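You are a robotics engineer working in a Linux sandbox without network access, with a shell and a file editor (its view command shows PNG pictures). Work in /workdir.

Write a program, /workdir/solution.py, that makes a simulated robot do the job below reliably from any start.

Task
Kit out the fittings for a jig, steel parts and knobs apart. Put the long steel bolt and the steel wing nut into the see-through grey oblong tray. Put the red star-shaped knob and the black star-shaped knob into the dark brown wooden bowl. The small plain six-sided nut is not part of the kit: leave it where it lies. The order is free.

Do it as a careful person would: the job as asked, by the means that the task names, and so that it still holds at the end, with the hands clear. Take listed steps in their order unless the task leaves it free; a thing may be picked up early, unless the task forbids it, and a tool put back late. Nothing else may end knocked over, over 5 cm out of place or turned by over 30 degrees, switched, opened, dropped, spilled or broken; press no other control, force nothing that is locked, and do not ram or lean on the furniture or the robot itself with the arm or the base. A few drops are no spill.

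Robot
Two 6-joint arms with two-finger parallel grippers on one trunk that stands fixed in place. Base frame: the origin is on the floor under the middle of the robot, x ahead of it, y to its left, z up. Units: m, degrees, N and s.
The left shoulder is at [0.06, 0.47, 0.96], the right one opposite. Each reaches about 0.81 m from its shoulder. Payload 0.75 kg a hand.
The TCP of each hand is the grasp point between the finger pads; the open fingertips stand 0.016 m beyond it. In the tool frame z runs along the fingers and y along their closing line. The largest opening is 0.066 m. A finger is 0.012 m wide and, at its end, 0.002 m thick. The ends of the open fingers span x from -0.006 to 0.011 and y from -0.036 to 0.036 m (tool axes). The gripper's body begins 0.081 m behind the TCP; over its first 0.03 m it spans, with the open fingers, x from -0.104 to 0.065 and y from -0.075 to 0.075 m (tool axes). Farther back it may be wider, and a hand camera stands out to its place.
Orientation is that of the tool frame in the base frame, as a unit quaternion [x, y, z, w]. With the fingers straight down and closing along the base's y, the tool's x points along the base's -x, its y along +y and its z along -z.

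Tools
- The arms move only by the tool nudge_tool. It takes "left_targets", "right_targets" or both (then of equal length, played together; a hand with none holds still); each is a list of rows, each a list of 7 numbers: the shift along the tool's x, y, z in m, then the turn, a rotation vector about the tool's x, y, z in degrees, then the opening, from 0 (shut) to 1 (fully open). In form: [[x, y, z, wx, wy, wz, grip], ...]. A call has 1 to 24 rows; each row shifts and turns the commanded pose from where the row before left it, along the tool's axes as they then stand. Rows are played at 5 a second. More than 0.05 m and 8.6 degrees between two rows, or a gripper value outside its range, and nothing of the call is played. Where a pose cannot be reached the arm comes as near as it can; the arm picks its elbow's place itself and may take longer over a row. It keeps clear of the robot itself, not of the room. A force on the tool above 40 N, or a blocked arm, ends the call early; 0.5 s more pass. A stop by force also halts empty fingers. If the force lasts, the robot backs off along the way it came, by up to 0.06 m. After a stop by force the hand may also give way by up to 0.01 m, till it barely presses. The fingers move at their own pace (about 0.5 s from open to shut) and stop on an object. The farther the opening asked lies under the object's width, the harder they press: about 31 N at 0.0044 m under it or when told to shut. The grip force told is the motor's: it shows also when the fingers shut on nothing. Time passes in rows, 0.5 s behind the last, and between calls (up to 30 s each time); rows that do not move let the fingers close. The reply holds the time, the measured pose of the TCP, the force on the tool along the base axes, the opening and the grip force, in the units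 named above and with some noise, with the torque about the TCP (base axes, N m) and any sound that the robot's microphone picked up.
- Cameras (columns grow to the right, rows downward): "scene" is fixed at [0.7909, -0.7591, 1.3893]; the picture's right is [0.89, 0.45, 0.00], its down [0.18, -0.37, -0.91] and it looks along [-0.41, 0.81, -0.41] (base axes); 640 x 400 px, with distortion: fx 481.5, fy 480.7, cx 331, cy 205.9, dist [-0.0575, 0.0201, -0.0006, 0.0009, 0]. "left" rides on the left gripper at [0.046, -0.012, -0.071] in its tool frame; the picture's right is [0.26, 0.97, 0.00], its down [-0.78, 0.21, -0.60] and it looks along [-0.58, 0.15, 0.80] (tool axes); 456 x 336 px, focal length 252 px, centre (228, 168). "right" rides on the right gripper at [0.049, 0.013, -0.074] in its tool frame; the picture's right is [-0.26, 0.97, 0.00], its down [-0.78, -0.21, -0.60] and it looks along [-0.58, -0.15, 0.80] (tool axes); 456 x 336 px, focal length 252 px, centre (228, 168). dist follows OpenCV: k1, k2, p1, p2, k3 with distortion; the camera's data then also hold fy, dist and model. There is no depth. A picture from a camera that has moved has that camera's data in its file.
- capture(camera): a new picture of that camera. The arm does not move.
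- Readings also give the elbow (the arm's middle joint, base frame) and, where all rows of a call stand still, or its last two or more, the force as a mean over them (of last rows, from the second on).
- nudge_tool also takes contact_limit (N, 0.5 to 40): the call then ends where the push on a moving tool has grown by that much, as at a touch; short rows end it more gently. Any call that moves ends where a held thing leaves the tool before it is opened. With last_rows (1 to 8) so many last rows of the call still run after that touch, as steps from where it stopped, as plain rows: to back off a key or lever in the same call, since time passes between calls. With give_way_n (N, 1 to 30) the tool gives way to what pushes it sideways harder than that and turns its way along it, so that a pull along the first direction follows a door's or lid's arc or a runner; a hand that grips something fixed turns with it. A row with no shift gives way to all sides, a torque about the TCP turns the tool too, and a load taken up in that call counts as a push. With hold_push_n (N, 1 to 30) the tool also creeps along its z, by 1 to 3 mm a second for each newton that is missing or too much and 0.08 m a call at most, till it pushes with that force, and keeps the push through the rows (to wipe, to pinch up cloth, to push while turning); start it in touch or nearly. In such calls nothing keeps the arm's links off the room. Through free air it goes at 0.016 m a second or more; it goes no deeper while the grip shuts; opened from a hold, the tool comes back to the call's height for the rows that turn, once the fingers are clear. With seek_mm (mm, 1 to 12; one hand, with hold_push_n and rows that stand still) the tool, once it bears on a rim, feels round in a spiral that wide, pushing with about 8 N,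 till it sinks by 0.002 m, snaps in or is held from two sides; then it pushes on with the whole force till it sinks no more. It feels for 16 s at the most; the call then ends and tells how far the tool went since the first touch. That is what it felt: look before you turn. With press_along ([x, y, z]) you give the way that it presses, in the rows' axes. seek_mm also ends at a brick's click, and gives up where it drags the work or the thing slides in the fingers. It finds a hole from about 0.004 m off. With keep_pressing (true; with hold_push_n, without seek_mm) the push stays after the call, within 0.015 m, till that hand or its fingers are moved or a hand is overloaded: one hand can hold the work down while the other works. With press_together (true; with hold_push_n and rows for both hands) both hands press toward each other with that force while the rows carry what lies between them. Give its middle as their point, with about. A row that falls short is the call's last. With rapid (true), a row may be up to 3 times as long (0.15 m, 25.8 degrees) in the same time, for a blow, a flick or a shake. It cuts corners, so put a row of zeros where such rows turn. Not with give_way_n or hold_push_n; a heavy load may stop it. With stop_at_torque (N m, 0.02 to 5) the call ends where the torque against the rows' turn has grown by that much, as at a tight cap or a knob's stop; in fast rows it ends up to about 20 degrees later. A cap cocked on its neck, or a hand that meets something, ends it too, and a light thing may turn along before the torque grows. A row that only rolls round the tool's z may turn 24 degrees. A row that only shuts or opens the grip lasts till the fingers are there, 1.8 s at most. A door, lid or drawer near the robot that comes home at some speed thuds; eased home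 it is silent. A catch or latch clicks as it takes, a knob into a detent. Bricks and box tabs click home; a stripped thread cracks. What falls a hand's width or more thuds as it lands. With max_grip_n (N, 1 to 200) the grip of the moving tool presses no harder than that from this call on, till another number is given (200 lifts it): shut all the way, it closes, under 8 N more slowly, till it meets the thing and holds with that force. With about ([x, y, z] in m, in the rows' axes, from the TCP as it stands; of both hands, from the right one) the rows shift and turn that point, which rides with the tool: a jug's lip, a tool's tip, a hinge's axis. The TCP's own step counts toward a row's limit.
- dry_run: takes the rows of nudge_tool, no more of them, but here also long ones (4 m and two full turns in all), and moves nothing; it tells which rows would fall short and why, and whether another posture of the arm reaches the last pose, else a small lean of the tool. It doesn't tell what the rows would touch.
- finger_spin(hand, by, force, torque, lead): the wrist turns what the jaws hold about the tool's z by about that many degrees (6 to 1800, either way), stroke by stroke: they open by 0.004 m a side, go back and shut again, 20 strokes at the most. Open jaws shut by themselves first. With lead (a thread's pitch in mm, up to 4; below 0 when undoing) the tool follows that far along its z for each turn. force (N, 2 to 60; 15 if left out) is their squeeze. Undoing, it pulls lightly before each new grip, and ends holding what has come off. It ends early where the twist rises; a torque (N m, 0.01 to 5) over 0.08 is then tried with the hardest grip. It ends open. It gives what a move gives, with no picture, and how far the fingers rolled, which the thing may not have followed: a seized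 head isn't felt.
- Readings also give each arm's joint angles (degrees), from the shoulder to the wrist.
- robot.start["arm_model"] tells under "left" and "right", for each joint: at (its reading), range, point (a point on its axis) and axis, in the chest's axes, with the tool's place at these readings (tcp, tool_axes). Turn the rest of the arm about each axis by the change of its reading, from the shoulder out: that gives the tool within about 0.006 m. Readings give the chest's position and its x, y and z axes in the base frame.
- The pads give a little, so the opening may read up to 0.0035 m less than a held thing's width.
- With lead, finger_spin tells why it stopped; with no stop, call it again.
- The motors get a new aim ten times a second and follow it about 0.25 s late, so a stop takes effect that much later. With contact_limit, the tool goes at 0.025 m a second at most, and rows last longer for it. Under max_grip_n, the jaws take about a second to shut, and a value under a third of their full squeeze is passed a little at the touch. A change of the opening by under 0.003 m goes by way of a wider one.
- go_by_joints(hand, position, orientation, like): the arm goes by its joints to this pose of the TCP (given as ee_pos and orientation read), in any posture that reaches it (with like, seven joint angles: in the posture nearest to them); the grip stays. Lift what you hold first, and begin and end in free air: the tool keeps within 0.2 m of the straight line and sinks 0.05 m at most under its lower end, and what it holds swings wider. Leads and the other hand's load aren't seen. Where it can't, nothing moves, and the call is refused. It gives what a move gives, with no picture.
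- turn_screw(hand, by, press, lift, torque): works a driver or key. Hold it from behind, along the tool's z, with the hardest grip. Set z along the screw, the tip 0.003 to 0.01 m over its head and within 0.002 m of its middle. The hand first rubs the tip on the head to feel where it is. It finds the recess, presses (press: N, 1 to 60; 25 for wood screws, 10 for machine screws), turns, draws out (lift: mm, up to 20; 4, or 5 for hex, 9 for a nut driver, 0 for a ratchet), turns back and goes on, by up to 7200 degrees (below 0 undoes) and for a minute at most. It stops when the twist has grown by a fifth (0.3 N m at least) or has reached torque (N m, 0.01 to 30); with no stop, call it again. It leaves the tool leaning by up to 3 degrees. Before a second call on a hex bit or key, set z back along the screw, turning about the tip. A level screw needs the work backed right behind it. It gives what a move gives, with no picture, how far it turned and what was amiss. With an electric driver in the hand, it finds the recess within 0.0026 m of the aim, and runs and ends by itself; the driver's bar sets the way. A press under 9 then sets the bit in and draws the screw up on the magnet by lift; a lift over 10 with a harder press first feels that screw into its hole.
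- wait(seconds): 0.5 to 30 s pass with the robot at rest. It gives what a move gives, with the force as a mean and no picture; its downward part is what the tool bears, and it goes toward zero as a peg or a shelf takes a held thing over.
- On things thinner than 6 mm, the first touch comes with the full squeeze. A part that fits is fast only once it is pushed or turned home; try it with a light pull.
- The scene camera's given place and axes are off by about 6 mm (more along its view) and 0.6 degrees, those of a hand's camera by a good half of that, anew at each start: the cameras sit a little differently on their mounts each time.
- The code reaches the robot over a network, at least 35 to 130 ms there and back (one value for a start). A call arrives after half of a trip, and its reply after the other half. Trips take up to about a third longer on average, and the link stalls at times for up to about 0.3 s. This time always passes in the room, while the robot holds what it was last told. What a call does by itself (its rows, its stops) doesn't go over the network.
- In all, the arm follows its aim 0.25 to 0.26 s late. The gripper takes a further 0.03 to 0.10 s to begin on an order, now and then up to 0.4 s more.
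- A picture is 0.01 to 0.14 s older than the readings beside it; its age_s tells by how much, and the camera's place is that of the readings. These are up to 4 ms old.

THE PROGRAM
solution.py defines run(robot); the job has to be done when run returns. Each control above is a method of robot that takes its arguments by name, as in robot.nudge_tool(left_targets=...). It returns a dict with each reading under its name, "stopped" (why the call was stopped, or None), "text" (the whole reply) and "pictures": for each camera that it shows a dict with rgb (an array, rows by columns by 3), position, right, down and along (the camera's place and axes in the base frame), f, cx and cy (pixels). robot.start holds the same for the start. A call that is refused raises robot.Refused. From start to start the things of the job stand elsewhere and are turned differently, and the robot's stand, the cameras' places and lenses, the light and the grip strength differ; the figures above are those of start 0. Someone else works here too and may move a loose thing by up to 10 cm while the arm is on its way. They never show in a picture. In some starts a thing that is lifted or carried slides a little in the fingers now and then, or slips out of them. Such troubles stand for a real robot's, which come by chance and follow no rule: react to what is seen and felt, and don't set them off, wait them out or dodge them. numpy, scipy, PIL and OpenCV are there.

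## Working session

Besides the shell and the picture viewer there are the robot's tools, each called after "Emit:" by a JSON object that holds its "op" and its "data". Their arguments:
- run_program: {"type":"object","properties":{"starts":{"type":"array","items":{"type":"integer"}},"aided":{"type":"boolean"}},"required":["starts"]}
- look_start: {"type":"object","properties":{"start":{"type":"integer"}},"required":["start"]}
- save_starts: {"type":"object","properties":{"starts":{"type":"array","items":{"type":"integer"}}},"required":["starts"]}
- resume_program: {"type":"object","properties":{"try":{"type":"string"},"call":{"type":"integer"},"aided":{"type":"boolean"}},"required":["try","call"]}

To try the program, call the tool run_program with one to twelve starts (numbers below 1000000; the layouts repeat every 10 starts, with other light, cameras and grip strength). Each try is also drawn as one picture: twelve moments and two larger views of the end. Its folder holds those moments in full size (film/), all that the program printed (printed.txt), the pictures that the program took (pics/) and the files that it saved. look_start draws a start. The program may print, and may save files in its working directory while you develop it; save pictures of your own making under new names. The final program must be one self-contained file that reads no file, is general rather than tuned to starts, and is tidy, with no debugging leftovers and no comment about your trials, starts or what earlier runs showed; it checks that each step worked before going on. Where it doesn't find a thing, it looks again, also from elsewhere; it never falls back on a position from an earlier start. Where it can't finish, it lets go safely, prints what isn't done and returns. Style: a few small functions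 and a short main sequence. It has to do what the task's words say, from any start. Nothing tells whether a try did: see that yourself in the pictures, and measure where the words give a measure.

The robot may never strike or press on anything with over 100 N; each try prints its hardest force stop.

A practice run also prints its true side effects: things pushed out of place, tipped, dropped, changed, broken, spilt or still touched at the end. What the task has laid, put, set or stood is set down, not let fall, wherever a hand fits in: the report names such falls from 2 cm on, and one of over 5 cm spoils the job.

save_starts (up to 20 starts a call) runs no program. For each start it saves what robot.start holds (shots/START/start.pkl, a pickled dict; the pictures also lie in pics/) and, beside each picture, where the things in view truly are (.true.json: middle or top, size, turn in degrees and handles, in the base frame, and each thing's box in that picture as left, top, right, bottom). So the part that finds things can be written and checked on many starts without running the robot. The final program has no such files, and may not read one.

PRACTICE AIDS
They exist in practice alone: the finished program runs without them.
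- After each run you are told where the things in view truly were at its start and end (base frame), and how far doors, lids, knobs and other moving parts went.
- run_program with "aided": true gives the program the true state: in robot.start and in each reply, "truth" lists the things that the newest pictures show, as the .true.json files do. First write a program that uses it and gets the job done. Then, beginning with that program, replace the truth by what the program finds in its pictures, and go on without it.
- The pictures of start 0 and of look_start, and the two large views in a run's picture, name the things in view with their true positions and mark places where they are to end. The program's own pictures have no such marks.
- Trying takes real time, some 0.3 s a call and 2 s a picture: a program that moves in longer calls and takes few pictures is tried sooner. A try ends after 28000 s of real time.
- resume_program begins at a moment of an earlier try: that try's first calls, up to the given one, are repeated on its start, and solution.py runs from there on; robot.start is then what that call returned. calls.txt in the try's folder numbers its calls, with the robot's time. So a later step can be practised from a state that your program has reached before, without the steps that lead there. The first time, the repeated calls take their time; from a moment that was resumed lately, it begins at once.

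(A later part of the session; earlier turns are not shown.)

```bash
cd /workdir; wc -l src/*.py; cat src/a_core.py
```

```text
  296 src/a_core.py
  126 src/b_calib.py
  214 src/c_see.py
  149 src/d_bench.py
  190 src/e_job.py
  975 total
import contextlib
import copy
import itertools

import cv2
import numpy as np
from scipy.optimize import least_squares
from scipy.spatial.transform import Rotation

BENCH = 0.93                          # height of the bench top; each arm measures its own offset
OPEN, EMPTY = 0.066, 0.002
LINK, HAND = 0.303, 0.200              # upper arm or forearm; wrist to TCP
EASY_STRETCH, FULL_STRETCH = 0.586, 0.604
TIP_CORNERS = np.array([[0.0095, -0.033, 0.016], [0.0095, 0.033, 0.016]])

JOB = {"bolt": "tray", "wing nut": "tray", "red knob": "bowl", "black knob": "bowl"}

# Looks over an arm's own half of the bench: ahead, outward, and heading (inward), tilt and roll.
SURVEY = [(0.30, 0.35, 60, -10, 0), (0.35, 0.15, 30, 0, 0), (0.45, 0.20, 60, 20, -60), (0.54, 0.22, 40, 30, 30),
          (0.55, 0.35, 25, 20, 0), (0.55, 0.35, 0, 20, -60), (0.45, 0.38, 30, 0, -30), (0.40, 0.40, 0, -10, 0)]
HIGH, HOVER, RELEASE, CELL = BENCH + 0.22, 0.09, 0.018, 0.0025


class Trouble(Exception):
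    """A step did not work; the thing at hand is looked for and tried anew."""


class Lost(Trouble):
    """A thing was looked for all over the bench, in vain."""


# ---------------------------------------------------------------- geometry

def frame(position=(0, 0, 0), rotvec=(0, 0, 0)):
    pose = np.eye(4)
    pose[:3, :3] = cv2.Rodrigues(np.array(rotvec, float))[0]
    pose[:3, 3] = position
    return pose


def hand_pose(position, heading, tilt, roll=0):
    """Fingers down, tilted toward the heading, then rolled about their own axis."""
    pose = frame(position)
    pose[:3, :3] = Rotation.from_euler("ZYZ", [heading, 180 - tilt, roll], degrees=True).as_matrix()
    return pose


def moved(pose, points):
    return points @ pose[:3, :3].T + pose[:3, 3]


def hinge(axis, point, angle):
    pose = frame(rotvec=axis * angle)
    pose[:3, 3] = point - pose[:3, :3] @ point
    return pose


def turn_between(start, goal):
    return Rotation.from_matrix(start[:3, :3].T @ goal[:3, :3]).as_rotvec()


def twist(start, goal):
    return np.r_[(goal - start)[:3, 3], start[:3, :3] @ turn_between(start, goal)]


def between(start, goal, count=12):
    """Poses along the straight way."""
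    turn, shift = turn_between(start, goal), (goal - start)[:3, 3]
    return [frame(shift * share) @ start @ frame(rotvec=turn * share) for share in np.linspace(0, 1, count)]


def grid(*spans, step=0.008):
    """Points that fill a box."""
    axes = [np.linspace(low, high, int(np.ceil((high - low) / step)) + 1) for low, high in spans]
    return np.stack(np.meshgrid(*axes, indexing="ij"), -1).reshape(-1, len(spans))


def disc(radius):
    return cv2.getStructuringElement(cv2.MORPH_ELLIPSE, (2 * radius + 1,) * 2)


def fingers(opening):
    """The two fingers as point clouds in the tool frame."""
    slices = [(0.016, 0.006, 0.002)] + [(0.016 - d, 0.006 + 0.34 * d, 0.002 + 0.42 * d)
                                        for d in (0.006, 0.012, 0.02, 0.03, 0.04, 0.05, 0.062)]
    finger = np.vstack([grid((0.003 - wide, 0.003 + wide), (opening / 2, opening / 2 + thick), (z, z))
                        for z, wide, thick in slices + [(-0.066, 0.027, 0.034)]])
    return finger * [1, -1, 1], finger


# Rail, camera, camera mount, housing and wrist, in the tool frame.
BODY = np.vstack([grid((-0.035, 0.035), (-0.075, 0.075), (-0.081, -0.081)),
                  grid((0.035, 0.056), (-0.025, 0.025), (-0.068, -0.068)),
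                  grid((0.065, 0.065), (-0.025, 0.025), (-0.1, -0.081)),
                  grid((-0.104, -0.035), (-0.03, 0.03), (-0.081, -0.081)),
                  grid((-0.04, 0.04), (-0.05, 0.05), (-0.24, -0.1), step=0.025)])


def hand_cloud(*openings):
    return np.vstack([BODY] + [finger for opening in openings for finger in fingers(opening)])


def tilt_of(pose):
    return np.degrees(np.arccos(-pose[2, 2]))


# ---------------------------------------------------------------- the arms

class Arm:
    """One arm, with the errors of its readings as measured from its own pictures."""

    # Joint offsets, camera shift, camera turn, base shift: how large each is expected to be.
    SPREAD = np.r_[np.radians([1, 1, 1, 3, 3, 3]), [0.004] * 3, np.radians([0.4] * 3), 0.006, 0.006, 0.01]
    # How far a soft joint trails its command, either way.
    PLAY = np.radians([0.1, 1.1, 0.45, 0.2, 0.35, 0.1])

    def __init__(self, robot, side):
        self.robot, self.side, self.reply = robot, side, robot.start
        self.model = robot.start["arm_model"][side]
        self.chest = np.array(robot.start["chest position"])
        self.shoulder = self.chest + self.model["point"][1]
        self.outward = np.sign(self.shoulder[1])
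        self.errors, self.slack = np.zeros(len(self.SPREAD)), np.zeros(6)
        self.mount = np.linalg.inv(self.read_pose()) @ camera_frame(robot.start["pictures"][side])
        self.tips = self.bench_colour = None
        self.grip, self.load, self.source = OPEN, None, None    # what it holds, and the pose it was taken in

    def reading(self, name):
        return self.reply[f"{self.side}_{name}"]

    def read_pose(self):
        return frame(self.reading("ee_pos"), Rotation.from_quat(self.reading("orientation")).as_rotvec())

    def joint_axes(self):
        chain, axes = frame(self.chest), []
        for axis, point, at, angle in zip(np.array(self.model["axis"]), np.array(self.model["point"]),
                                          self.model["at"], self.reading("joint angles")):
            if axis.any():
                axes.append((chain[:3, :3] @ axis, moved(chain, point)))
                chain = chain @ hinge(axis, point, np.radians(angle - at))
        return axes

    def corrected(self, read_pose, axes):
        chain = frame(self.errors[12:])
        for (axis, point), offset in zip(axes, self.errors):
            chain = chain @ hinge(axis, point, offset)
        return chain @ read_pose

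    def pose(self):
        return self.corrected(self.read_pose(), self.joint_axes())

    def bearing(self, point):
        return np.degrees(np.arctan2(*(point - self.shoulder)[1::-1]))

    def wrist(self, pose):
        """The wrist's place as seen from the shoulder."""
        return pose[:3, 3] - HAND * pose[:3, 2] - self.shoulder - self.errors[12:]

    def reaches(self, pose, limit=FULL_STRETCH):
        wrist = self.wrist(pose)
        stretch, out = np.linalg.norm(wrist), np.linalg.norm(wrist[:2])
        if stretch > limit:
            return False
        slope = np.arctan2(wrist[2], out) - np.arccos(stretch / (2 * LINK))
        along = np.r_[np.cos(slope) * wrist[:2] / out, np.sin(slope)] @ pose[:3, 2]
        under = np.r_[np.sin(slope) * wrist[:2] / out, -np.cos(slope)] @ pose[:3, 2]
        return along > -0.5 and under > 0.2

    def raised(self, pose, height):
        """The pose at this height or over it, drawn back as far as the reach demands."""
        pose = pose.copy()
        pose[2, 3] = max(pose[2, 3], height)
        while np.linalg.norm(self.wrist(pose)) > EASY_STRETCH:
            pose[:2, 3] -= 0.005 * self.wrist(pose)[:2]
        return pose

    def rest_pose(self):
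        return hand_pose((0.3, self.outward * 0.3, HIGH), 0, 0)

    def look_pose(self, spot, distance, swing=0, least_tilt=0):
        """The steepest pose in easy reach that shows the spot just clear of the fingertips."""
        sight = moved(self.mount, distance * np.array([0, -0.33, 0.94]))
        poses = [hand_pose(spot, self.bearing(spot) + swing, tilt) @ frame(-sight) for tilt in range(least_tilt, 55, 5)]
        return next((pose for pose in poses if self.reaches(pose, EASY_STRETCH)), self.raised(poses[-1], 0))

    def play(self, rows):
        """Play the rows at the present grip; returns why they were stopped, if they were."""
        rows = [[*map(float, row), self.grip / OPEN] for row in rows]
        for first in range(0, len(rows), 24):
            try:
                self.reply = self.robot.nudge_tool(**{f"{self.side}_targets": rows[first:first + 24]})
            except self.robot.Refused as refusal:
                raise Trouble(f"a move was refused: {refusal}") from refusal
            if self.reply["stopped"]:
                break
        if self.load is not None and self.reading("opening") < EMPTY:
            self.load = None
            raise Trouble("it slipped out of the fingers")
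        return self.reply["stopped"]

    def set_grip(self, opening):
        self.grip = min(opening, OPEN)
        self.play(np.zeros((3, 6)))

    def jacobian(self):
        tcp = self.read_pose()[:3, 3]
        return np.array([np.r_[np.cross(axis, tcp - point), axis] for axis, point in self.joint_axes()]).T

    def step(self, goal, stride):
        """One straight move by what is missing to the goal, and by the play of the joints that reverse."""
        missing, read = twist(self.pose(), goal), self.read_pose()[:3, :3]
        wanted = np.linalg.pinv(self.jacobian()) @ missing
        extra = (np.sign(wanted) * self.PLAY - self.slack) * np.minimum(abs(wanted) / 0.003, 1)
        shift, turn = (missing + self.jacobian() @ extra).reshape(2, 3) @ read
        count = int(max(np.linalg.norm(shift), 0.22 * np.linalg.norm(turn)) / stride) + 1
        stopped = self.play([np.r_[frame(rotvec=-turn * k / count)[:3, :3] @ shift, np.degrees(turn)] / count
                             for k in range(count)] + [np.zeros(6)])
        whole, left = np.array([missing, twist(self.pose(), goal)]) @ np.linalg.pinv(self.jacobian()).T
        self.slack = np.clip(self.slack + extra + left + np.where(abs(whole - left) > 0.03, whole, 0),
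                             -self.PLAY, self.PLAY)
        return stopped

    def go(self, goal, within=0.008, stride=0.03, tries=8):
        """Step till the hand is that near the goal; returns how far off it stays."""
        stops = 0
        for _ in range(tries):
            stops += bool(self.step(goal, stride / (1 + 2 * stops)))
            miss = np.linalg.norm((goal - self.pose())[:3, 3])
            DEBUG(f"   go {self.side} err {np.round((self.pose() - goal)[:3, 3] * 1000, 1)} turn {np.degrees(np.linalg.norm(turn_between(self.pose(), goal))):.1f} D {np.linalg.norm(self.wrist(goal)):.3f} F {self.reading('wrist_force')} open {self.reading('opening')} {self.reply['stopped'] or ''}")
            if stops > 2:
                raise Trouble(f"the {self.side} arm was stopped: {self.reply['stopped']}")
            if miss < within and not self.reply["stopped"]:
                break
        return miss


# ---------------------------------------------------------------- pictures

def camera_frame(picture):
    pose = frame(picture["position"])
    pose[:3, :3] = np.column_stack([picture["right"], picture["down"], picture["along"]])
    return pose


class View:
    """A picture from a hand's camera, and the way between its pixels and the room."""

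    def __init__(self, arm, *other_arms):
        picture = arm.robot.capture(camera=arm.side)["pictures"][arm.side]
        self.arm, self.rgb, self.focal = arm, picture["rgb"], picture["f"]
        self.centre = np.array([picture["cx"], picture["cy"]]) - 0.5
        self.read_pose = camera_frame(picture) @ np.linalg.inv(arm.mount)
        self.axes, self.opening = arm.joint_axes(), arm.reading("opening")
        self.evidence = {}
        self.update()
        hands = self.silhouette([moved(self.tool, finger) for finger in fingers(self.opening)] + [
            moved(other.pose(), part) for other in other_arms for part in (BODY, *fingers(other.reading("opening")))])
        spots = self.ground(np.stack(np.meshgrid(*map(np.arange, hands.shape[::-1])), -1))
        self.areas = np.minimum(self.pixel_size(spots), 0.004).astype(np.float32) ** 2
        self.free = cv2.dilate(hands, disc(12 if arm.tips is None else 4)) == 0
        self.on_bench = self.free & (abs(spots[..., 0] - 0.65) < 0.35) & (abs(spots[..., 1]) < 0.55)
        self.log = np.log(cv2.GaussianBlur(self.rgb.astype(np.float32), (0, 0), 0.8) + 4)

    def update(self):
        self.tool = self.arm.corrected(self.read_pose, self.axes)
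        self.camera = self.tool @ self.arm.mount @ frame(self.arm.errors[6:9], self.arm.errors[9:12])

    def project(self, points):
        local = (points - self.camera[:3, 3]) @ self.camera[:3, :3]
        return self.centre + self.focal * local[..., :2] / np.maximum(local[..., 2:], 0.004)

    def ground(self, pixels, height=0.0):
        """Where the pixels' rays come down to this height over the bench."""
        flat = (pixels - self.centre) / self.focal
        rays = np.concatenate([flat, np.ones_like(flat[..., :1])], -1) @ self.camera[:3, :3].T
        return self.camera[:3, 3] + rays * (BENCH + height - self.camera[2, 3]) / np.minimum(rays[..., 2:], -0.01)

    def pixel_size(self, point):
        return np.linalg.norm(point - self.camera[:3, 3], axis=-1) / self.focal

    def shows(self, point):
        column, row = np.round(self.project(point)).astype(int)
        return 0 <= row < self.free.shape[0] and 0 <= column < self.free.shape[1] and self.free[row, column]

    def silhouette(self, parts):
        mask = np.zeros(self.rgb.shape[:2], np.uint8)
        for part in parts:
            ahead = part[(part - self.camera[:3, 3]) @ self.camera[:3, 2] > 0]
            if len(ahead):
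                cv2.fillConvexPoly(mask, cv2.convexHull((self.project(ahead) * 8).astype(np.int32)), 1, shift=3)
        return mask

    def tones(self):
        """Brightness, warmth (red over blue) and redness (red over green), against the bench's."""
        red, green, blue = np.moveaxis(self.log - self.arm.bench_colour, -1, 0)
        return (red + green + blue) / 3, red - blue, red - green
```

```bash
cd /workdir; cat src/b_calib.py src/c_see.py
```

```text
# ---------------------------------------------------------------- calibration

TEXEL = 0.0015
BENCH_GRID = np.stack(np.meshgrid(np.arange(0.24, 1.0, TEXEL), np.arange(-0.62, 0.62, TEXEL), [BENCH],
                                  indexing="ij"), -1)[:, :, 0].astype(np.float32)
DITHER = np.random.default_rng(0).normal(0, 0.001, BENCH_GRID.shape[:2]).astype(np.float32)


def find_tips(views):
    """Pixels of the open fingertips' corners: the fingers are what stays dark in every picture."""
    brightest = np.max([view.rgb.mean(2) for view in views], 0).astype(np.float32)
    tips = []
    for corner, inward in zip(views[0].project(moved(views[0].tool, TIP_CORNERS)), (1, -1)):
        window = cv2.resize(cv2.getRectSubPix(brightest, (60, 60), tuple(corner)), None, fx=4, fy=4)
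        rows, columns = np.nonzero(window < np.percentile(window, [3, 70]).mean())
        tip = np.argmax(inward * columns - rows)
        tips.append(corner + (np.array([columns[tip], rows[tip]]) + 0.5) / 4 - 30)
    return np.array(tips)


def bare_bench(view):
    """Where on the grid the view shows nothing but bench."""
    light, warmth, _ = view.tones()
    plain = (view.on_bench & (abs(warmth - 0.02) < 0.11) & (abs(light + 0.1) < 0.4)).astype(np.uint8)
    plain = cv2.erode(cv2.morphologyEx(plain, cv2.MORPH_CLOSE, disc(1)), disc(3))
    near = np.linalg.norm(BENCH_GRID - view.camera[:3, 3], axis=-1) < min(0.55, 3 * (view.camera[2, 3] - BENCH))
    return cv2.remap(plain, view.project(BENCH_GRID).astype(np.float32), None, cv2.INTER_NEAREST) * near


def extent(views):
    """Where the bare bench ends: at the front, to the right and to the left."""
    bare, xs, ys = np.max([bare_bench(view) for view in views], 0), BENCH_GRID[:, 0, 0], BENCH_GRID[0, :, 1]
    before = xs[(bare[:, abs(ys) < 0.45].mean(1) < 0.3) & (xs < 0.5)]
    across = ys[bare[abs(xs - 0.6) < 0.15].mean(0) > 0.15]
    return before.max(initial=0.3), across.min(initial=-0.3), across.max(initial=0.3)


def flatten(view):
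    """Keep with the view the bench's specks and scratches as they would look from straight above."""
    seen = bare_bench(view).astype(np.float32)
    flat = cv2.remap(view.tones()[0], view.project(BENCH_GRID).astype(np.float32), None, cv2.INTER_LINEAR) * seen
    fine, coarse = (cv2.GaussianBlur(flat, (0, 0), s) / (cv2.GaussianBlur(seen, (0, 0), s) + 1e-6) for s in (0.8, 4))
    view.grain = np.where(seen > 0, np.clip(fine - coarse, -0.03, 0.03), DITHER)
    view.usable, view.flattened_as = cv2.blur(seen, (33, 33)) > 0.85, copy.copy(view)


def match(one, other, search, half=16):
    """The same spots of the bench in two views, as pixels of each."""
    wide, pairs = half + search, []
    middles = np.argwhere((one.usable & other.usable)[wide:-wide:12, wide:-wide:12]) * 12 + wide
    for i, j in middles[::len(middles) // 40 + 1]:
        fit = cv2.matchTemplate(other.grain[i - wide:i + wide + 1, j - wide:j + wide + 1],
                                one.grain[i - half:i + half + 1, j - half:j + half + 1], cv2.TM_CCOEFF_NORMED)
        _, best, _, (x, y) = cv2.minMaxLoc(fit)
        if best < 0.45 or min(x, y) == 0 or max(x, y) == 2 * search:
            continue
        before, after = fit[[y - 1, y], [x, x - 1]], fit[[y + 1, y], [x, x + 1]]
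        shift = np.array([y, x]) - search + (after - before) / (4 * best - 2 * (before + after) + 1e-9)
        if cv2.circle(fit, (x, y), 5, 0, -1).max() < 0.8 * best:
            pairs.append([BENCH_GRID[i, j], BENCH_GRID[i, j] + np.r_[shift * TEXEL, 0]])
    if len(pairs) < 4:
        return []
    pairs = np.array(pairs)
    return [(one, other, one.flattened_as.project(pairs[:, 0]), other.flattened_as.project(pairs[:, 1]))]


def fit_errors(arms, views, matches, scale):
    """Set the arms' errors so that matched spots coincide and the fingertips are where they are seen."""
    views = [view for view in views if view.arm in arms]
    matches = [m for m in matches if m[0].arm in arms or m[1].arm in arms]

    def misfit(values):
        for arm, part in zip(arms, values.reshape(len(arms), -1)):
            arm.errors = part * Arm.SPREAD
        for view in views:
            view.update()
        spots = np.concatenate([[[0, 0]]] + [np.vstack([other.project(one.ground(here)) - there,
                                                        one.project(other.ground(there)) - here])
                                             for one, other, here, there in matches]).ravel()
        softened = np.sign(spots) * scale * np.sqrt(np.log1p((spots / scale) ** 2))
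        firsts = [next(view for view in views if view.arm is arm) for arm in arms]
        tips = [view.project(moved(view.tool, TIP_CORNERS)) - view.arm.tips for view in firsts]
        return np.r_[softened, 3 * np.ravel(tips), values]

    start = np.concatenate([arm.errors / Arm.SPREAD for arm in arms])
    misfit(least_squares(misfit, start, max_nfev=10, ftol=1e-4).x)


def calibrate(arms, views):
    """Measure the arms' errors from overlapping views, coarsely and then finely; returns the matches."""
    for arm in arms:
        arm.tips = find_tips([view for view in views if view.arm is arm])
    for search, scales in ((40, (10, 2)), (10, (0.7,))):
        for view in views:
            flatten(view)
        matches = [m for k, one in enumerate(views) for other in views[:k] for m in match(one, other, search)]
        for scale in scales:
            fit_errors(arms, views, matches, scale)
    return matches


def refine(view, views, matches):
    """Add a new view to the calibration, which keeps it true in the posture at hand."""
    flatten(view)
    nearest = sorted(views, key=lambda other: -np.count_nonzero(view.usable & other.usable))[:4]
    found = [m for other in nearest for m in match(view, other, 8)]
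    if found:
        views.append(view)
        matches += found
        fit_errors([view.arm], views, matches, 0.7)


def survey(arm):
    """Views of the arm's half of the bench, taken clear of what the first of them show at its side."""
    views = []
    for ahead, out, heading, tilt, roll in SURVEY:
        if len(views) >= 3:
            out = min(out, max(arm.outward * np.array(extent(views)[1:])) - 0.08)
        with contextlib.suppress(Trouble):      # a view from short of the pose serves too
            arm.go(hand_pose((ahead, arm.outward * out, HIGH), -arm.outward * heading, tilt, -arm.outward * roll), 0.03)
        views.append(View(arm))
        arm.bench_colour = np.median(np.vstack([view.log[view.on_bench] for view in views]), 0)
    with contextlib.suppress(Trouble):
        arm.go(arm.rest_pose(), 0.03)
    return views

# ---------------------------------------------------------------- shapes

def rings(*levels):
    """A body of revolution from (radius, height) pairs, in mm."""
    points = []
    for radius, height in levels:
        angles = np.linspace(0, 2 * np.pi, max(12, int(radius * 0.8)), endpoint=False)
        points.append(np.c_[radius * np.cos(angles), radius * np.sin(angles), np.full_like(angles, height)])
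    return np.vstack(points) / 1000


class Shape:
    """A thing in one way of lying, as convex parts. It is gripped at `grip`, closing along its y."""

    def __init__(self, parts, grip=(0, 0, 0), width=0, period=360, unseen=(), tipped=(0, 0, 0)):
        pose = frame(rotvec=np.radians(tipped))
        pose[2, 3] = -moved(pose, np.vstack([*parts, *unseen]))[:, 2].min()
        pose[:2, 3] = -moved(pose, np.array(grip) / 1000)[:2]
        self.parts = [moved(pose, part) for part in parts]
        self.points = moved(pose, np.vstack([*parts, *unseen]))
        self.grip, self.width, self.period = moved(pose, np.array(grip) / 1000), width / 1000, period
        self.middle = np.vstack(self.parts).mean(0)
        self.radius = np.linalg.norm(self.points[:, :2], axis=1).max()


BOLT = [rings((9.2, -23), (9.2, -15.5)), rings(*[(5, z) for z in np.linspace(-15.5, 35, 7)])]
WING = np.array([[x, y, z] for x, z in [(4, 2), (4, 10), (13, 18), (17, 19), (19, 15), (14, 7)]
                 for y in (-1.2, 1.2)]) / 1000
WING_NUT = [rings((7.5, 0), (6, 10)), WING, WING * [-1, 1, 1]]
STAR, STUD = [rings((19, 0), (20, 4), (20, 10), (18, 14), (10, 14))], [rings((4, 20), (4, 30), (4, 40)), rings((23, 2), (23, 12))]
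KNOB = [Shape(STAR, (0, 0, 30), 8, period=0, unseen=STUD),
        Shape(STAR, (0, 0, 7), 43, unseen=STUD, tipped=(0, 120, 0))]
TRAY = np.array([[*point, z] for point in grid((-0.09, 0.09), (-0.05, 0.05), step=0.007)
                 for z in ([0, 0.002] if abs(point[0]) < 0.089 and abs(point[1]) < 0.049 else [0, 0.035])])
BOWL = rings((33, 0), (50, 12), (63, 28), (70, 42), (73, 55), (68, 55), (65, 42), (58, 29), (53, 22), (47, 16),
             (41, 11), (34, 7), (26, 6), (18, 6), (10, 6), (2, 6))

# For each thing: what it looks like, and its ways of lying.
KINDS = {
    "tray": ("grey", [Shape([TRAY], period=180)]),
    "bowl": ("brown", [Shape([BOWL], period=0)]),
    "red knob": ("red", KNOB),
    "black knob": ("black", KNOB),
    "bolt": ("steel", [Shape(BOLT, width=10, tipped=(0, 93, 0))]),
    "wing nut": ("steel", [Shape(WING_NUT, (0, 0, 6), 13, period=180),
                           Shape(WING_NUT, (0, 0, 6), 13, tipped=(105, 0, 0))]),
    "nut": ("steel", [Shape([rings((9, 0), (9, 8))], period=0)]),
}


# For each container: the height of its floor, and where in it things may be set down.
ROOM = {"tray": (0.002, grid((-0.054, 0.054), (-0.012, 0.012), (0, 0), step=0.018)),
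        "bowl": (0.01, rings((22, 0), (29, 0), (36, 0)))}


class Thing:
    """A thing at a place (x, y, turn and height over the bench), with how well the views bear that out."""

    def __init__(self, name, shape, place):
        self.name, self.shape, self.place = name, shape, np.array(place, float)
        self.pose = frame((*self.place[:2], BENCH + self.place[3]), (0, 0, self.place[2]))
        self.position = self.pose[:3, 3]
        self.gain = self.score = self.seen = 0.0

    def points(self):
        return moved(self.pose, self.shape.points)

    def middle(self):
        return moved(self.pose, self.shape.middle)

    def covers(self, point, margin=0.0):
        outline = cv2.convexHull(self.points()[:, :2].astype(np.float32))
        return cv2.pointPolygonTest(outline, (float(point[0]), float(point[1])), True) > margin

    def shifted(self, shift):
        return Thing(self.name, self.shape, self.place + [shift[0], shift[1], 0, 0])


# ---------------------------------------------------------------- recognition

def ramp(value, low, high):
    return np.clip((value - low) / (high - low), 0, 1)


def local_median(image, scale, size):
    coded = np.clip(128 + image * scale, 0, 255).astype(np.uint8)
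    return (cv2.medianBlur(coded, int(np.clip(size, 15, 121)) | 1) - 127.5) / scale


def evidence(view, look):
    """For each pixel, how much it has this look (0 to 1), and whether it can tell."""
    if look not in view.evidence:
        light, warmth, redness = view.tones()
        brown = ramp(warmth + 0.15 * light, 0.0, 0.1) * ramp(redness, 0.6, 0.4) * ramp(light, -0.1, -0.3)
        telling = view.on_bench.copy()
        if look in ("red", "black", "grey"):
            telling &= (cv2.dilate(brown, disc(2)) if look == "grey" else cv2.erode(brown, disc(2))) < 0.5
        if look == "brown":
            amount = brown
        elif look == "red":
            amount = ramp(redness, 0.3, 0.6)
        elif look == "black":
            amount = ramp(light, -0.5, -0.85) * ramp(warmth + 0.18 * light, -0.11, -0.21)
        elif look == "grey":
            amount = ramp(warmth, -0.13, -0.21) * ramp(light, -0.9, -0.6)
            telling &= view.log[..., 0] < np.log(242)       # an overexposed red says nothing of the tint
        else:
            size = view.focal * 0.035 / (view.camera[2, 3] - BENCH + 0.03)
            ground_light, ground_warmth = local_median(light, 100, size), local_median(warmth, 250, size)
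            tint = np.where(ground_warmth < -0.12, warmth - ground_warmth, np.minimum(warmth - ground_warmth, 0))
            amount = ramp(np.hypot((light - ground_light) / 0.5, tint / 0.14), 0, 1)
            telling &= (ground_light > -0.85) & (ground_warmth < 0.16)
        view.evidence[look] = (amount * telling).astype(np.float32), telling.astype(np.float32)
    return view.evidence[look]


def gain(thing, views):
    """The area of the thing's outline that has its look, less the area that has not."""
    total = 0.0
    for view in views:
        amount, telling = evidence(view, KINDS[thing.name][0])
        outlines = [cv2.convexHull((view.project(moved(thing.pose, part)) * 8).astype(np.int32))
                    for part in thing.shape.parts]
        corners = np.vstack(outlines)[:, 0] // 8
        (left, top), (right, bottom) = np.maximum(corners.min(0), 0), np.maximum(corners.max(0) + 2, 0)
        window = np.s_[top:bottom, left:right]
        votes = (2 * amount[window] - telling[window]) * view.areas[window]
        if votes.size:
            mask = np.zeros(votes.shape, np.uint8)
            for outline in outlines:
                cv2.fillConvexPoly(mask, outline - np.int32([left * 8, top * 8]), 1, shift=3)
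            total += votes[mask > 0].sum()
    return total


def contrast(thing, view):
    """How far the thing's outline stands out from its surround, and the share of it that is in view."""
    amount, telling = evidence(view, KINDS[thing.name][0])
    parts, pixel = [moved(thing.pose, part) for part in thing.shape.parts], view.pixel_size(thing.position)
    inside = view.silhouette(parts)
    away = cv2.distanceTransform(1 - inside, cv2.DIST_L2, 3) * pixel
    inside, around = inside * telling, ((away > 0.003 + pixel) & (away < 0.010 + pixel)) * telling
    whole = cv2.contourArea(cv2.convexHull(view.project(np.vstack(parts)).astype(np.float32)))
    share = cv2.fillConvexPoly(np.zeros_like(telling), cv2.convexHull(view.project(np.vstack(parts)).astype(np.int32)), 1)
    return ((amount * inside).sum() / (inside.sum() + 1) - (amount * around).sum() / (around.sum() + 1),
            min(1.0, (share * telling).sum() / (whole + 1)))


def settle(thing, views, reach):
    """Shift and turn the thing, by steps from `reach` down, to where it fits the views best."""
    thing = Thing(thing.name, thing.shape, thing.place)
    thing.gain = gain(thing, views)
    ways = np.diag([1, 1, 1 / thing.shape.radius, 0])[:3 if thing.shape.period else 2]
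    for _ in range(60):
        before = thing
        for way in np.vstack([ways, -ways]):
            trial = Thing(thing.name, thing.shape, thing.place + way * reach)
            trial.gain = gain(trial, views)
            thing = trial if trial.gain > thing.gain else thing
        reach /= 2 if thing is before else 1
        if reach < 0.0004:
            break
    contrasts, shares = np.array([contrast(thing, view) for view in views]).T
    thing.score, thing.seen = contrasts @ shares / (shares.sum() + 1e-6), shares.sum()
    return thing


def kin(name):
    """The things that have the same look as this one."""
    return [other for other in KINDS if KINDS[other][0] == KINDS[name][0]]


def blobs(name, views, known, height, allowed):
    """Allowed places that have the thing's look, other than on the known things; the most often seen first."""
    shape, found = min((KINDS[other][1][0] for other in kin(name)), key=lambda shape: shape.radius), []
    for view in views:
        taken = cv2.dilate(view.silhouette([thing.points() for thing in known]), disc(3))
        solid = cv2.morphologyEx((evidence(view, KINDS[name][0])[0] > 0.5) * (1 - taken), cv2.MORPH_CLOSE, disc(1))
        _, _, stats, middles = cv2.connectedComponentsWithStats(solid)
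        for area, spot in zip(stats[1:, 4], view.ground(middles[1:], height + shape.middle[2])):
            area = area * (view.pixel_size(spot) / shape.radius) ** 2
            if area > 0.5 and view.pixel_size(spot) < max(0.002, shape.radius / 20) and allowed(spot):
                found.append((min(area, 2), spot))
    spots, apart = [], max(0.02, 0.6 * shape.radius)
    for _, spot in sorted(found, key=lambda blob: -sum(
            area / (1 + np.linalg.norm(blob[1] - other) / apart) ** 4 for area, other in found)):
        if all(np.linalg.norm(spot - other) > apart for other in spots):
            spots.append(spot)
    return spots[:12]


def identify(names, spot, views, height):
    """Which of the named things, lying how, explains best what the nearest views show at the spot."""
    views = sorted((view for view in views if view.shows(spot)), key=lambda view: view.pixel_size(spot))[:3]
    fits = []
    for name in names:
        for rank, shape in enumerate(KINDS[name][1] if views else []):
            trials = [Thing(name, shape, (*(spot - moved(frame(rotvec=(0, 0, turn)), shape.middle))[:2], turn, height))
                      for turn in np.radians(np.arange(0, shape.period or 1, 20))]
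            for trial in sorted(trials, key=lambda trial: -gain(trial, views))[:3]:
                fit = settle(trial, views, shape.radius / 5)
                fits.append((fit.gain - (0.1 * abs(fit.gain) if rank else 0), fit))
    return max(fits, key=lambda fit: fit[0])[1] if fits else None


def recognise(names, views, known, allowed, height=0.0, guesses=()):
    """What the views show of the named things, which have one look, in allowed places; the clearest first."""
    spots = [*guesses, *blobs(names[0], views, known, height, allowed)]
    fits, found = [identify(names, spot, views, height) for spot in spots], []
    for thing in sorted(filter(None, fits), key=lambda thing: -thing.gain):
        if allowed(thing.position) and not any(other.covers(thing.position, -0.004) for other in known + found):
            found.append(thing)
    return sorted(found, key=lambda thing: -thing.score * min(thing.seen, 1))
```

```bash
cd /workdir; cat src/d_bench.py src/e_job.py; cat dev_log.py
```

```text
# ---------------------------------------------------------------- the bench

def cells(points):
    return tuple(np.clip((points[:, :2] + [0, 0.75]) / CELL, 0, 599).astype(int).T)


def clearance(relief, poses, cloud):
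    """The least height of the cloud over the relief, in any of the poses."""
    points = np.vstack([moved(pose, cloud) for pose in poses])
    return np.min(points[:, 2] - relief[cells(points)])


class Bench:
    """The arms, and what their cameras have shown of the bench and the things on it."""

    def __init__(self, arms):
        self.arms, self.things, self.hints = arms, {}, {}
        self.views = [view for arm in arms for view in survey(arm)]
        self.matches = calibrate(arms, self.views)
        self.front, self.right, self.left = extent(self.views)
        DEBUG(f"extent {self.front:.3f} {self.right:.3f} {self.left:.3f}")
        for name in KINDS:
            if name not in self.things:
                self.notice(name, self.views)

    def other(self, arm):
        return self.arms[arm is self.arms[0]]

    def look(self, arm):
        view = View(arm, self.other(arm))
        refine(view, self.views, self.matches)
        return view

    def look_at(self, spot, distance, swing=0):
        """A view of the spot, by the empty hand that is best placed for it."""
        arm = min(self.arms, key=lambda arm: (arm.load is not None, 2 * np.linalg.norm(spot - arm.shoulder)
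                                              + np.linalg.norm(spot - arm.pose()[:3, 3])))
        self.make_way(arm, spot)
        self.travel(arm, arm.look_pose(spot, distance, swing))
        return self.look(arm)

    def is_placed(self, name):
        thing, container = self.things.get(name), self.things.get(JOB[name])
        return bool(thing and container and container.covers(thing.position, 0.006))

    def forget(self, name, spot):
        """Strike a thing from what is known, keeping only where to begin looking for it."""
        self.things.pop(name, None)
        self.hints[name] = np.r_[spot[:2], BENCH]

    def note(self, thing):
        """Keep a thing that has been found; what was laid into it has come along."""
        self.things[thing.name] = thing
        for name, inside in self.things.items():
            if JOB.get(name) == thing.name and inside.place[3] > 0:
                self.things[name] = inside.shifted(thing.position - self.hints[thing.name])

    def bears(self, point):
        return point[0] > self.front + 0.01 and self.right + 0.02 < point[1] < self.left - 0.02

    def notice(self, name, views):
        """Note the thing, and its kin that are not known yet, if the views show them clearly on the bench."""
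        known = list(self.things.values()) if len(kin(name)) > 1 else []
        for thing in recognise(kin(name), views, known, self.bears):
            DEBUG(f"  cand {thing.name} {KINDS[thing.name][1].index(thing.shape)} {np.round(thing.place, 3)} {thing.score:.2f}/{thing.seen:.1f}") if thing.score > .3 else 0
            if thing.name not in self.things and thing.score * min(thing.seen, 1) > 0.5:
                self.note(thing)

    def notice_inside(self, name, views, expected=()):
        """The same for a thing in its container: several views must agree, unless it lies where it is expected."""
        container = self.things.get(JOB.get(name))
        if container is None or name in self.things:
            return
        known = [self.things[other] for other in kin(name) if other in self.things]
        for thing in recognise([name], views, known, lambda point: container.covers(point, 0.006),
                               ROOM[container.name][0], expected):
            DEBUG(f"  inside {thing.name} {KINDS[thing.name][1].index(thing.shape)} {np.round(thing.place, 3)} {thing.score:.2f}/{thing.seen:.1f} {[np.round((thing.middle() - spot) * 1000) for spot in expected]}") if thing.score > .2 else 0
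            near = any(np.linalg.norm(thing.middle() - spot) < 0.04 for spot in expected)
            if thing.score > 0.35 and thing.seen > (0.2 if near else 1.8):
                self.things.setdefault(name, thing)

    def find(self, name):
        """The thing; one that is not known is looked for from three sides where it last was, and then all over."""
        if name in self.things:
            return self.things[name]
        spots = list(grid((0.45, 0.7), (-0.3, 0.3), (BENCH, BENCH), step=0.26))
        spots += [thing.position for thing in self.things.values() if thing.name == JOB.get(name)]
        if name in self.hints:
            spots = sorted(spots + [self.hints[name]], key=lambda spot: np.linalg.norm(spot - self.hints[name]))
        for spot in spots:
            views = []
            for swing in (0, 35, -35):
                views.append(self.look_at(spot, 0.26 + 1.5 * KINDS[name][1][0].radius, swing))
                self.notice(name, views)
                if len(views) == 3:
                    self.notice_inside(name, views)
                if name in self.things:
                    return self.things[name]
        raise Lost(f"the {name} is nowhere to be seen")

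    def follow(self, name, views):
        """Fit a thing anew and return how far that shifts it; infinite if the newest view shows it gone."""
        before = self.things[name]
        self.things[name] = thing = settle(before, views, before.shape.radius / 10)
        shift, (score, seen) = np.linalg.norm(thing.points() - before.points(), axis=1).max(), contrast(thing, views[-1])
        DEBUG(f"  follow {name} {np.round((thing.place - before.place) * [1000, 1000, 57.3, 0], 1)} {score:.2f}/{seen:.1f}")
        if score > (0.45 if name in ROOM else 0.25) and seen > 0.1 and shift < (0.025 if name in ROOM else 0.018):
            return shift
        self.forget(name, before.position)
        self.notice(name, views[-1:])
        return np.inf

    def relief(self, margin=3, without=None):
        """Heights to keep above: the things, widened by a margin in cells, and whatever stands at the sides."""
        relief = np.full((600, 600), BENCH, np.float32)
        for name, thing in self.things.items():
            if name != without:
                np.maximum.at(relief, cells(thing.points()), thing.points()[:, 2])
        (front, _), (right, left) = cells(np.array([[self.front + 0.03, self.right], [0, self.left]]))
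        relief[front:, :right] = relief[front:, left:] = HIGH - 0.02
        return cv2.erode(cv2.dilate(relief, disc(margin + 2)), disc(2))

    def travel(self, arm, goal):
        """Up, over and down to the goal; high enough for the tallest thing, wherever it may stand by now."""
        start, cloud = arm.pose(), hand_cloud(arm.reading("opening"))
        relief = np.maximum(self.relief(), BENCH + BOWL[:, 2].max())
        cloud = cloud if arm.load is None else np.vstack([cloud, arm.load])
        for height in np.arange(BENCH, HIGH, 0.01):
            way = [arm.raised(start, height), arm.raised(goal, height)]
            if clearance(relief, between(*way, 25), cloud) > 0.02:
                break
        for pose in way + [goal]:
            if not np.allclose(pose, arm.pose(), atol=0.008):
                arm.go(pose, stride=0.03 if arm.load is None else 0.02)

    def make_way(self, arm, spot):
        """Take the other arm, if it is empty, back to where it overlooks the spot."""
        other = self.other(arm)
        if other.load is None:
            self.travel(other, other.look_pose(spot, 0.47, least_tilt=30))

    def watch(self, arm, name, within=0.012):
        """Whether the other hand's camera shows the container about where it is thought to be."""
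        before = self.things[name]
        if self.follow(name, [View(self.other(arm), arm)]) < within:
            self.things[name] = before
        return self.things.get(name) is before


# ---------------------------------------------------------------- planning

def strain(arm, pose, swing):
    """How awkward a pose is for the arm, with room to lift from it."""
    return (swing / 60) ** 2 + (max(0, np.linalg.norm(arm.wrist(pose) + [0, 0, 0.04]) - 0.575) / 0.014) ** 2


def short_of(pose, back):
    """A pose on the way in to a grasp; a flat hand comes in steeper, which spares the wrist a flip."""
    return pose @ frame((0, 0, -back), (0, np.radians(max(0, tilt_of(pose) - 50)) * back / HOVER, 0))


def grasp_options(arm, thing, container):
    """Poses and openings to grip the thing; first those that are square to it and suit the container too."""
    grip, options = moved(thing.pose, thing.shape.grip), []
    over = container.position + [0, 0, 0.05]
    suited = next((tilt for tilt in range(10, 46, 2) if arm.reaches(hand_pose(over, arm.bearing(over), tilt), 0.58)), 46)
    for swing in range(-90, 91, 5):
        heading = arm.bearing(grip) + swing
        askew = abs((heading - np.degrees(thing.place[2]) + 90) % 180 - 90) if thing.shape.period else 0
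        for tilt, shallower in itertools.product(range(0, 71, 2), (0, 0.004)):
            pose = hand_pose(grip, heading, tilt) @ frame((-0.003, 0, -0.008 - shallower))
            pose[2, 3] += max(0, BENCH + 0.002 - moved(pose, np.array([0.009, 0, 0.016]))[2])
            cost = strain(arm, pose, swing) + (askew / 15) ** 2 + ((tilt - suited) / 20) ** 2 + shallower / 0.002
            if askew < 60 and arm.reaches(pose):
                options += [(cost, pose, OPEN), (cost + 2, pose, min(OPEN, thing.shape.width + 0.024))]
    return [option[1:] for option in sorted(options, key=lambda option: option[0])]


def plan_grasp(bench, thing, container):
    """The arm, pose and opening to grip the thing with a clear way in and out; the nearer arm if it can."""
    ends = np.array([thing.position, container.position])
    arms = sorted(bench.arms, key=lambda arm: np.linalg.norm(ends - arm.shoulder, axis=1).max())
    arms = [arm for arm in arms if np.linalg.norm(container.position - arm.shoulder) < 0.8]
    for margin in (3, 1):
        relief = bench.relief(margin, without=thing.name)
        for arm in arms:
            for pose, opening in grasp_options(arm, thing, container):
                way = between(pose, short_of(pose, HOVER), 8) + between(pose, arm.raised(pose, pose[2, 3] + 0.07), 5)
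                if clearance(relief, way, hand_cloud(opening, opening / 2)) > 0 and all(map(arm.reaches, way)):
                    DEBUG(f" grasp {thing.name} {arm.side} margin {margin} tilt {tilt_of(pose):.0f} heading {np.degrees(np.arctan2(-pose[0, 1], pose[1, 1])):.0f} yaw {np.degrees(thing.place[2]):.0f} open {opening:.3f} D {np.linalg.norm(arm.wrist(pose)):.3f}")
                    return arm, pose, opening
    bench.forget(thing.name, thing.position)
    raise Trouble("neither hand can get at it")


def plan_release(bench, arm, container):
    """The pose in which the load rests low and level in the container, and the one over the rim that leads to it."""
    tight, relief, wide = (bench.relief(margin) for margin in (1, 3, 6))
    hand, middle, options = hand_cloud(arm.reading("opening") + RELEASE), arm.load.mean(0), []
    for spot in moved(container.pose, ROOM[container.name][1]):
        for swing in range(-60, 61, 20):
            for tilt in range(0, 63, 4):
                pose = hand_pose(spot, arm.bearing(spot) + swing, tilt)
                pose[:2, 3] += (spot - moved(pose, middle))[:2]
                pose[2, 3] -= min(clearance(tight, [pose], arm.load), clearance(relief, [pose], hand)) - 0.002
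                cramped = max(0, -clearance(wide, [pose], np.vstack([hand, arm.load])))
                if arm.reaches(pose):
                    options.append((moved(pose, middle)[2] / 0.002 + cramped / 0.008 + strain(arm, pose, swing)
                                    + ((tilt - tilt_of(arm.source)) / 14) ** 2, pose))
    for cost, pose in sorted(options, key=lambda option: option[0]):
        above = arm.raised(pose, pose[2, 3] + container.points()[:, 2].max() + 0.02 - moved(pose, arm.load)[:, 2].min())
        way = between(pose, above)
        if min(clearance(relief, way, hand), clearance(tight, way, arm.load)) > -0.002:
            DEBUG(f" release cost {cost - 465:.1f} tilt {tilt_of(pose):.0f} load {np.round(moved(pose, middle) - container.position, 3)} bottom {moved(pose, arm.load)[:, 2].min() - BENCH:.3f} D {np.linalg.norm(arm.wrist(pose)):.3f} back {np.linalg.norm((above - pose)[:2, 3]):.3f} wide {clearance(wide, [pose], hand):.3f}")
            return pose, above
    raise Trouble(f"there is no way into the {container.name}")


# ---------------------------------------------------------------- the job

def pick(bench, arm, name, pose, opening):
    """Close in on the thing, looking at each stage, and grip it."""
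    planned, views = bench.things[name].position, []
    arm.set_grip(opening)
    bench.travel(arm, short_of(pose, HOVER))
    if not bench.watch(arm, JOB[name]):
        raise Trouble(f"the {JOB[name]} is not where it was")
    for back, within in ((0.04, 0.006), (0.014, 0.005), (0, 0.0015), (None, None)):
        views.append(bench.look(arm))
        if bench.follow(name, views[-2:]) == np.inf:
            raise Trouble("it is not where it was")
        if within:
            arm.go(frame(bench.things[name].position - planned) @ short_of(pose, back), within, 0.012)
    thing, arm.source = bench.things[name], arm.pose()
    bench.forget(name, thing.position)
    arm.set_grip(0)
    DEBUG(f" gripped {name} {arm.reading('opening')} {arm.reading('grasp_force')} at {np.round(moved(np.linalg.inv(arm.source) @ thing.pose, thing.shape.grip) * 1000, 1)}")
    if not max(EMPTY, thing.shape.width - 0.007) < arm.reading("opening") < thing.shape.width + 0.008:
        raise Trouble("the grip missed it")
    arm.load = moved(np.linalg.inv(arm.source), thing.points())


def lower(bench, arm, name):
    """Bring the load down into its container, which the other hand's camera watches; returns the way out."""
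    for _ in range(5):
        container = bench.find(JOB[name])
        bench.make_way(arm, container.position)
        way = between(*plan_release(bench, arm, container), 4)
        bench.travel(arm, way[3])
        if bench.watch(arm, container.name):
            arm.go(way[1], 0.005, 0.012, 4)
            arm.go(way[0], 0.003, 0.012, 3)
            if bench.watch(arm, container.name, 0.025):     # a bowl rocks as the load meets its side
                return way[1], way[3]
            arm.go(way[3], stride=0.012)
    raise Trouble(f"the {JOB[name]} does not stay put")


def let_go(arm, way_out):
    """Open the fingers a little, draw them away through the poses, and open them fully."""
    arm.load = None
    arm.set_grip(max(arm.grip, arm.reading("opening") + RELEASE * (arm.grip == 0)))
    for pose in way_out:
        arm.go(pose, 0.006, 0.012)
    arm.set_grip(OPEN)


def transfer(bench, name):
    """Take one thing to its container and set it down there."""
    thing, container = bench.things[name], bench.things[JOB[name]]
    arm, pose, opening = plan_grasp(bench, thing, container)
    bench.make_way(arm, container.position)
    pick(bench, arm, name, pose, opening)
    try:
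        way_out = lower(bench, arm, name)
    finally:
        if arm.load is None:
            bench.forget(name, arm.pose()[:3, 3])
    laid = thing.shifted(moved(arm.pose(), arm.load.mean(0)) - thing.points().mean(0))
    let_go(arm, way_out)
    bench.things[name] = laid


def confirm(bench, name):
    """Look into the container and check that the thing lies there."""
    spot = bench.things[name].middle()
    view = bench.look_at(spot, 0.22)
    bench.forget(name, spot)
    bench.follow(JOB[name], [view])
    bench.notice_inside(name, [view], [spot])
    if not bench.is_placed(name):
        raise Trouble(f"it is not seen in the {JOB[name]}")


def clear_hands(bench):
    """Set what a hand still holds back where it came from, and lift the hands off the bench, open."""
    for arm in bench.arms:
        if arm.load is not None:
            bench.travel(arm, arm.source)
        if arm.grip < OPEN or arm.pose()[2, 3] < BENCH + 0.06:
            let_go(arm, [arm.raised(arm.pose(), BENCH + 0.1)])


def kit(bench, name):
    """See to it that one thing lies in its container, looking for it anew after any trouble."""
    for _ in range(8):
        try:
            clear_hands(bench)
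            bench.find(JOB[name])
            bench.find(name)
            if not bench.is_placed(name):
                transfer(bench, name)
            return confirm(bench, name)
        except Trouble as trouble:
            print(f"{name}: {trouble}")
            if isinstance(trouble, Lost):
                return


def park(bench, arm):
    """Take the hand, empty and open, up and away from the work."""
    try:
        clear_hands(bench)
        bench.travel(arm, arm.rest_pose())
    except Trouble as trouble:
        print(f"parking: {trouble}")


def run(robot):
    bench = Bench([Arm(robot, "right"), Arm(robot, "left")])
    for name in 2 * list(JOB):          # the second round checks that it all still holds
        kit(bench, name)
    for arm in bench.arms:
        park(bench, arm)
    for name in JOB:
        print(f"The {name} is in the {JOB[name]}." if bench.is_placed(name) else
              f"NOT DONE: the {name} was not seen in the {JOB[name]}.")


# ---- development harness
import pickle as _pickle
class _Rec:
    def __init__(s, robot): s.r = robot; s.start = robot.start; s.Refused = robot.Refused; s.log = [('start', {}, robot.start)]
    def __getattr__(s, n):
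        def f(**k):
            o = getattr(s.r, n)(**k); s.log.append((n, k, o)); return o
        return f
_run = run
def run(robot):
    rec = _Rec(robot)
    try: _run(rec)
    finally: _pickle.dump(rec.log, open('log.pkl', 'wb'))

_REC = []
_init = _Rec.__init__
def _init2(s, robot): _init(s, robot); _REC.append(s)
_Rec.__init__ = _init2
def DEBUG(text):
    t = next((o['time'] for n, k, o in _REC[-1].log[::-1] if 'time' in o), 0)
    print(f'[{len(_REC[-1].log) - 1} {t:.0f}s]', text)
```

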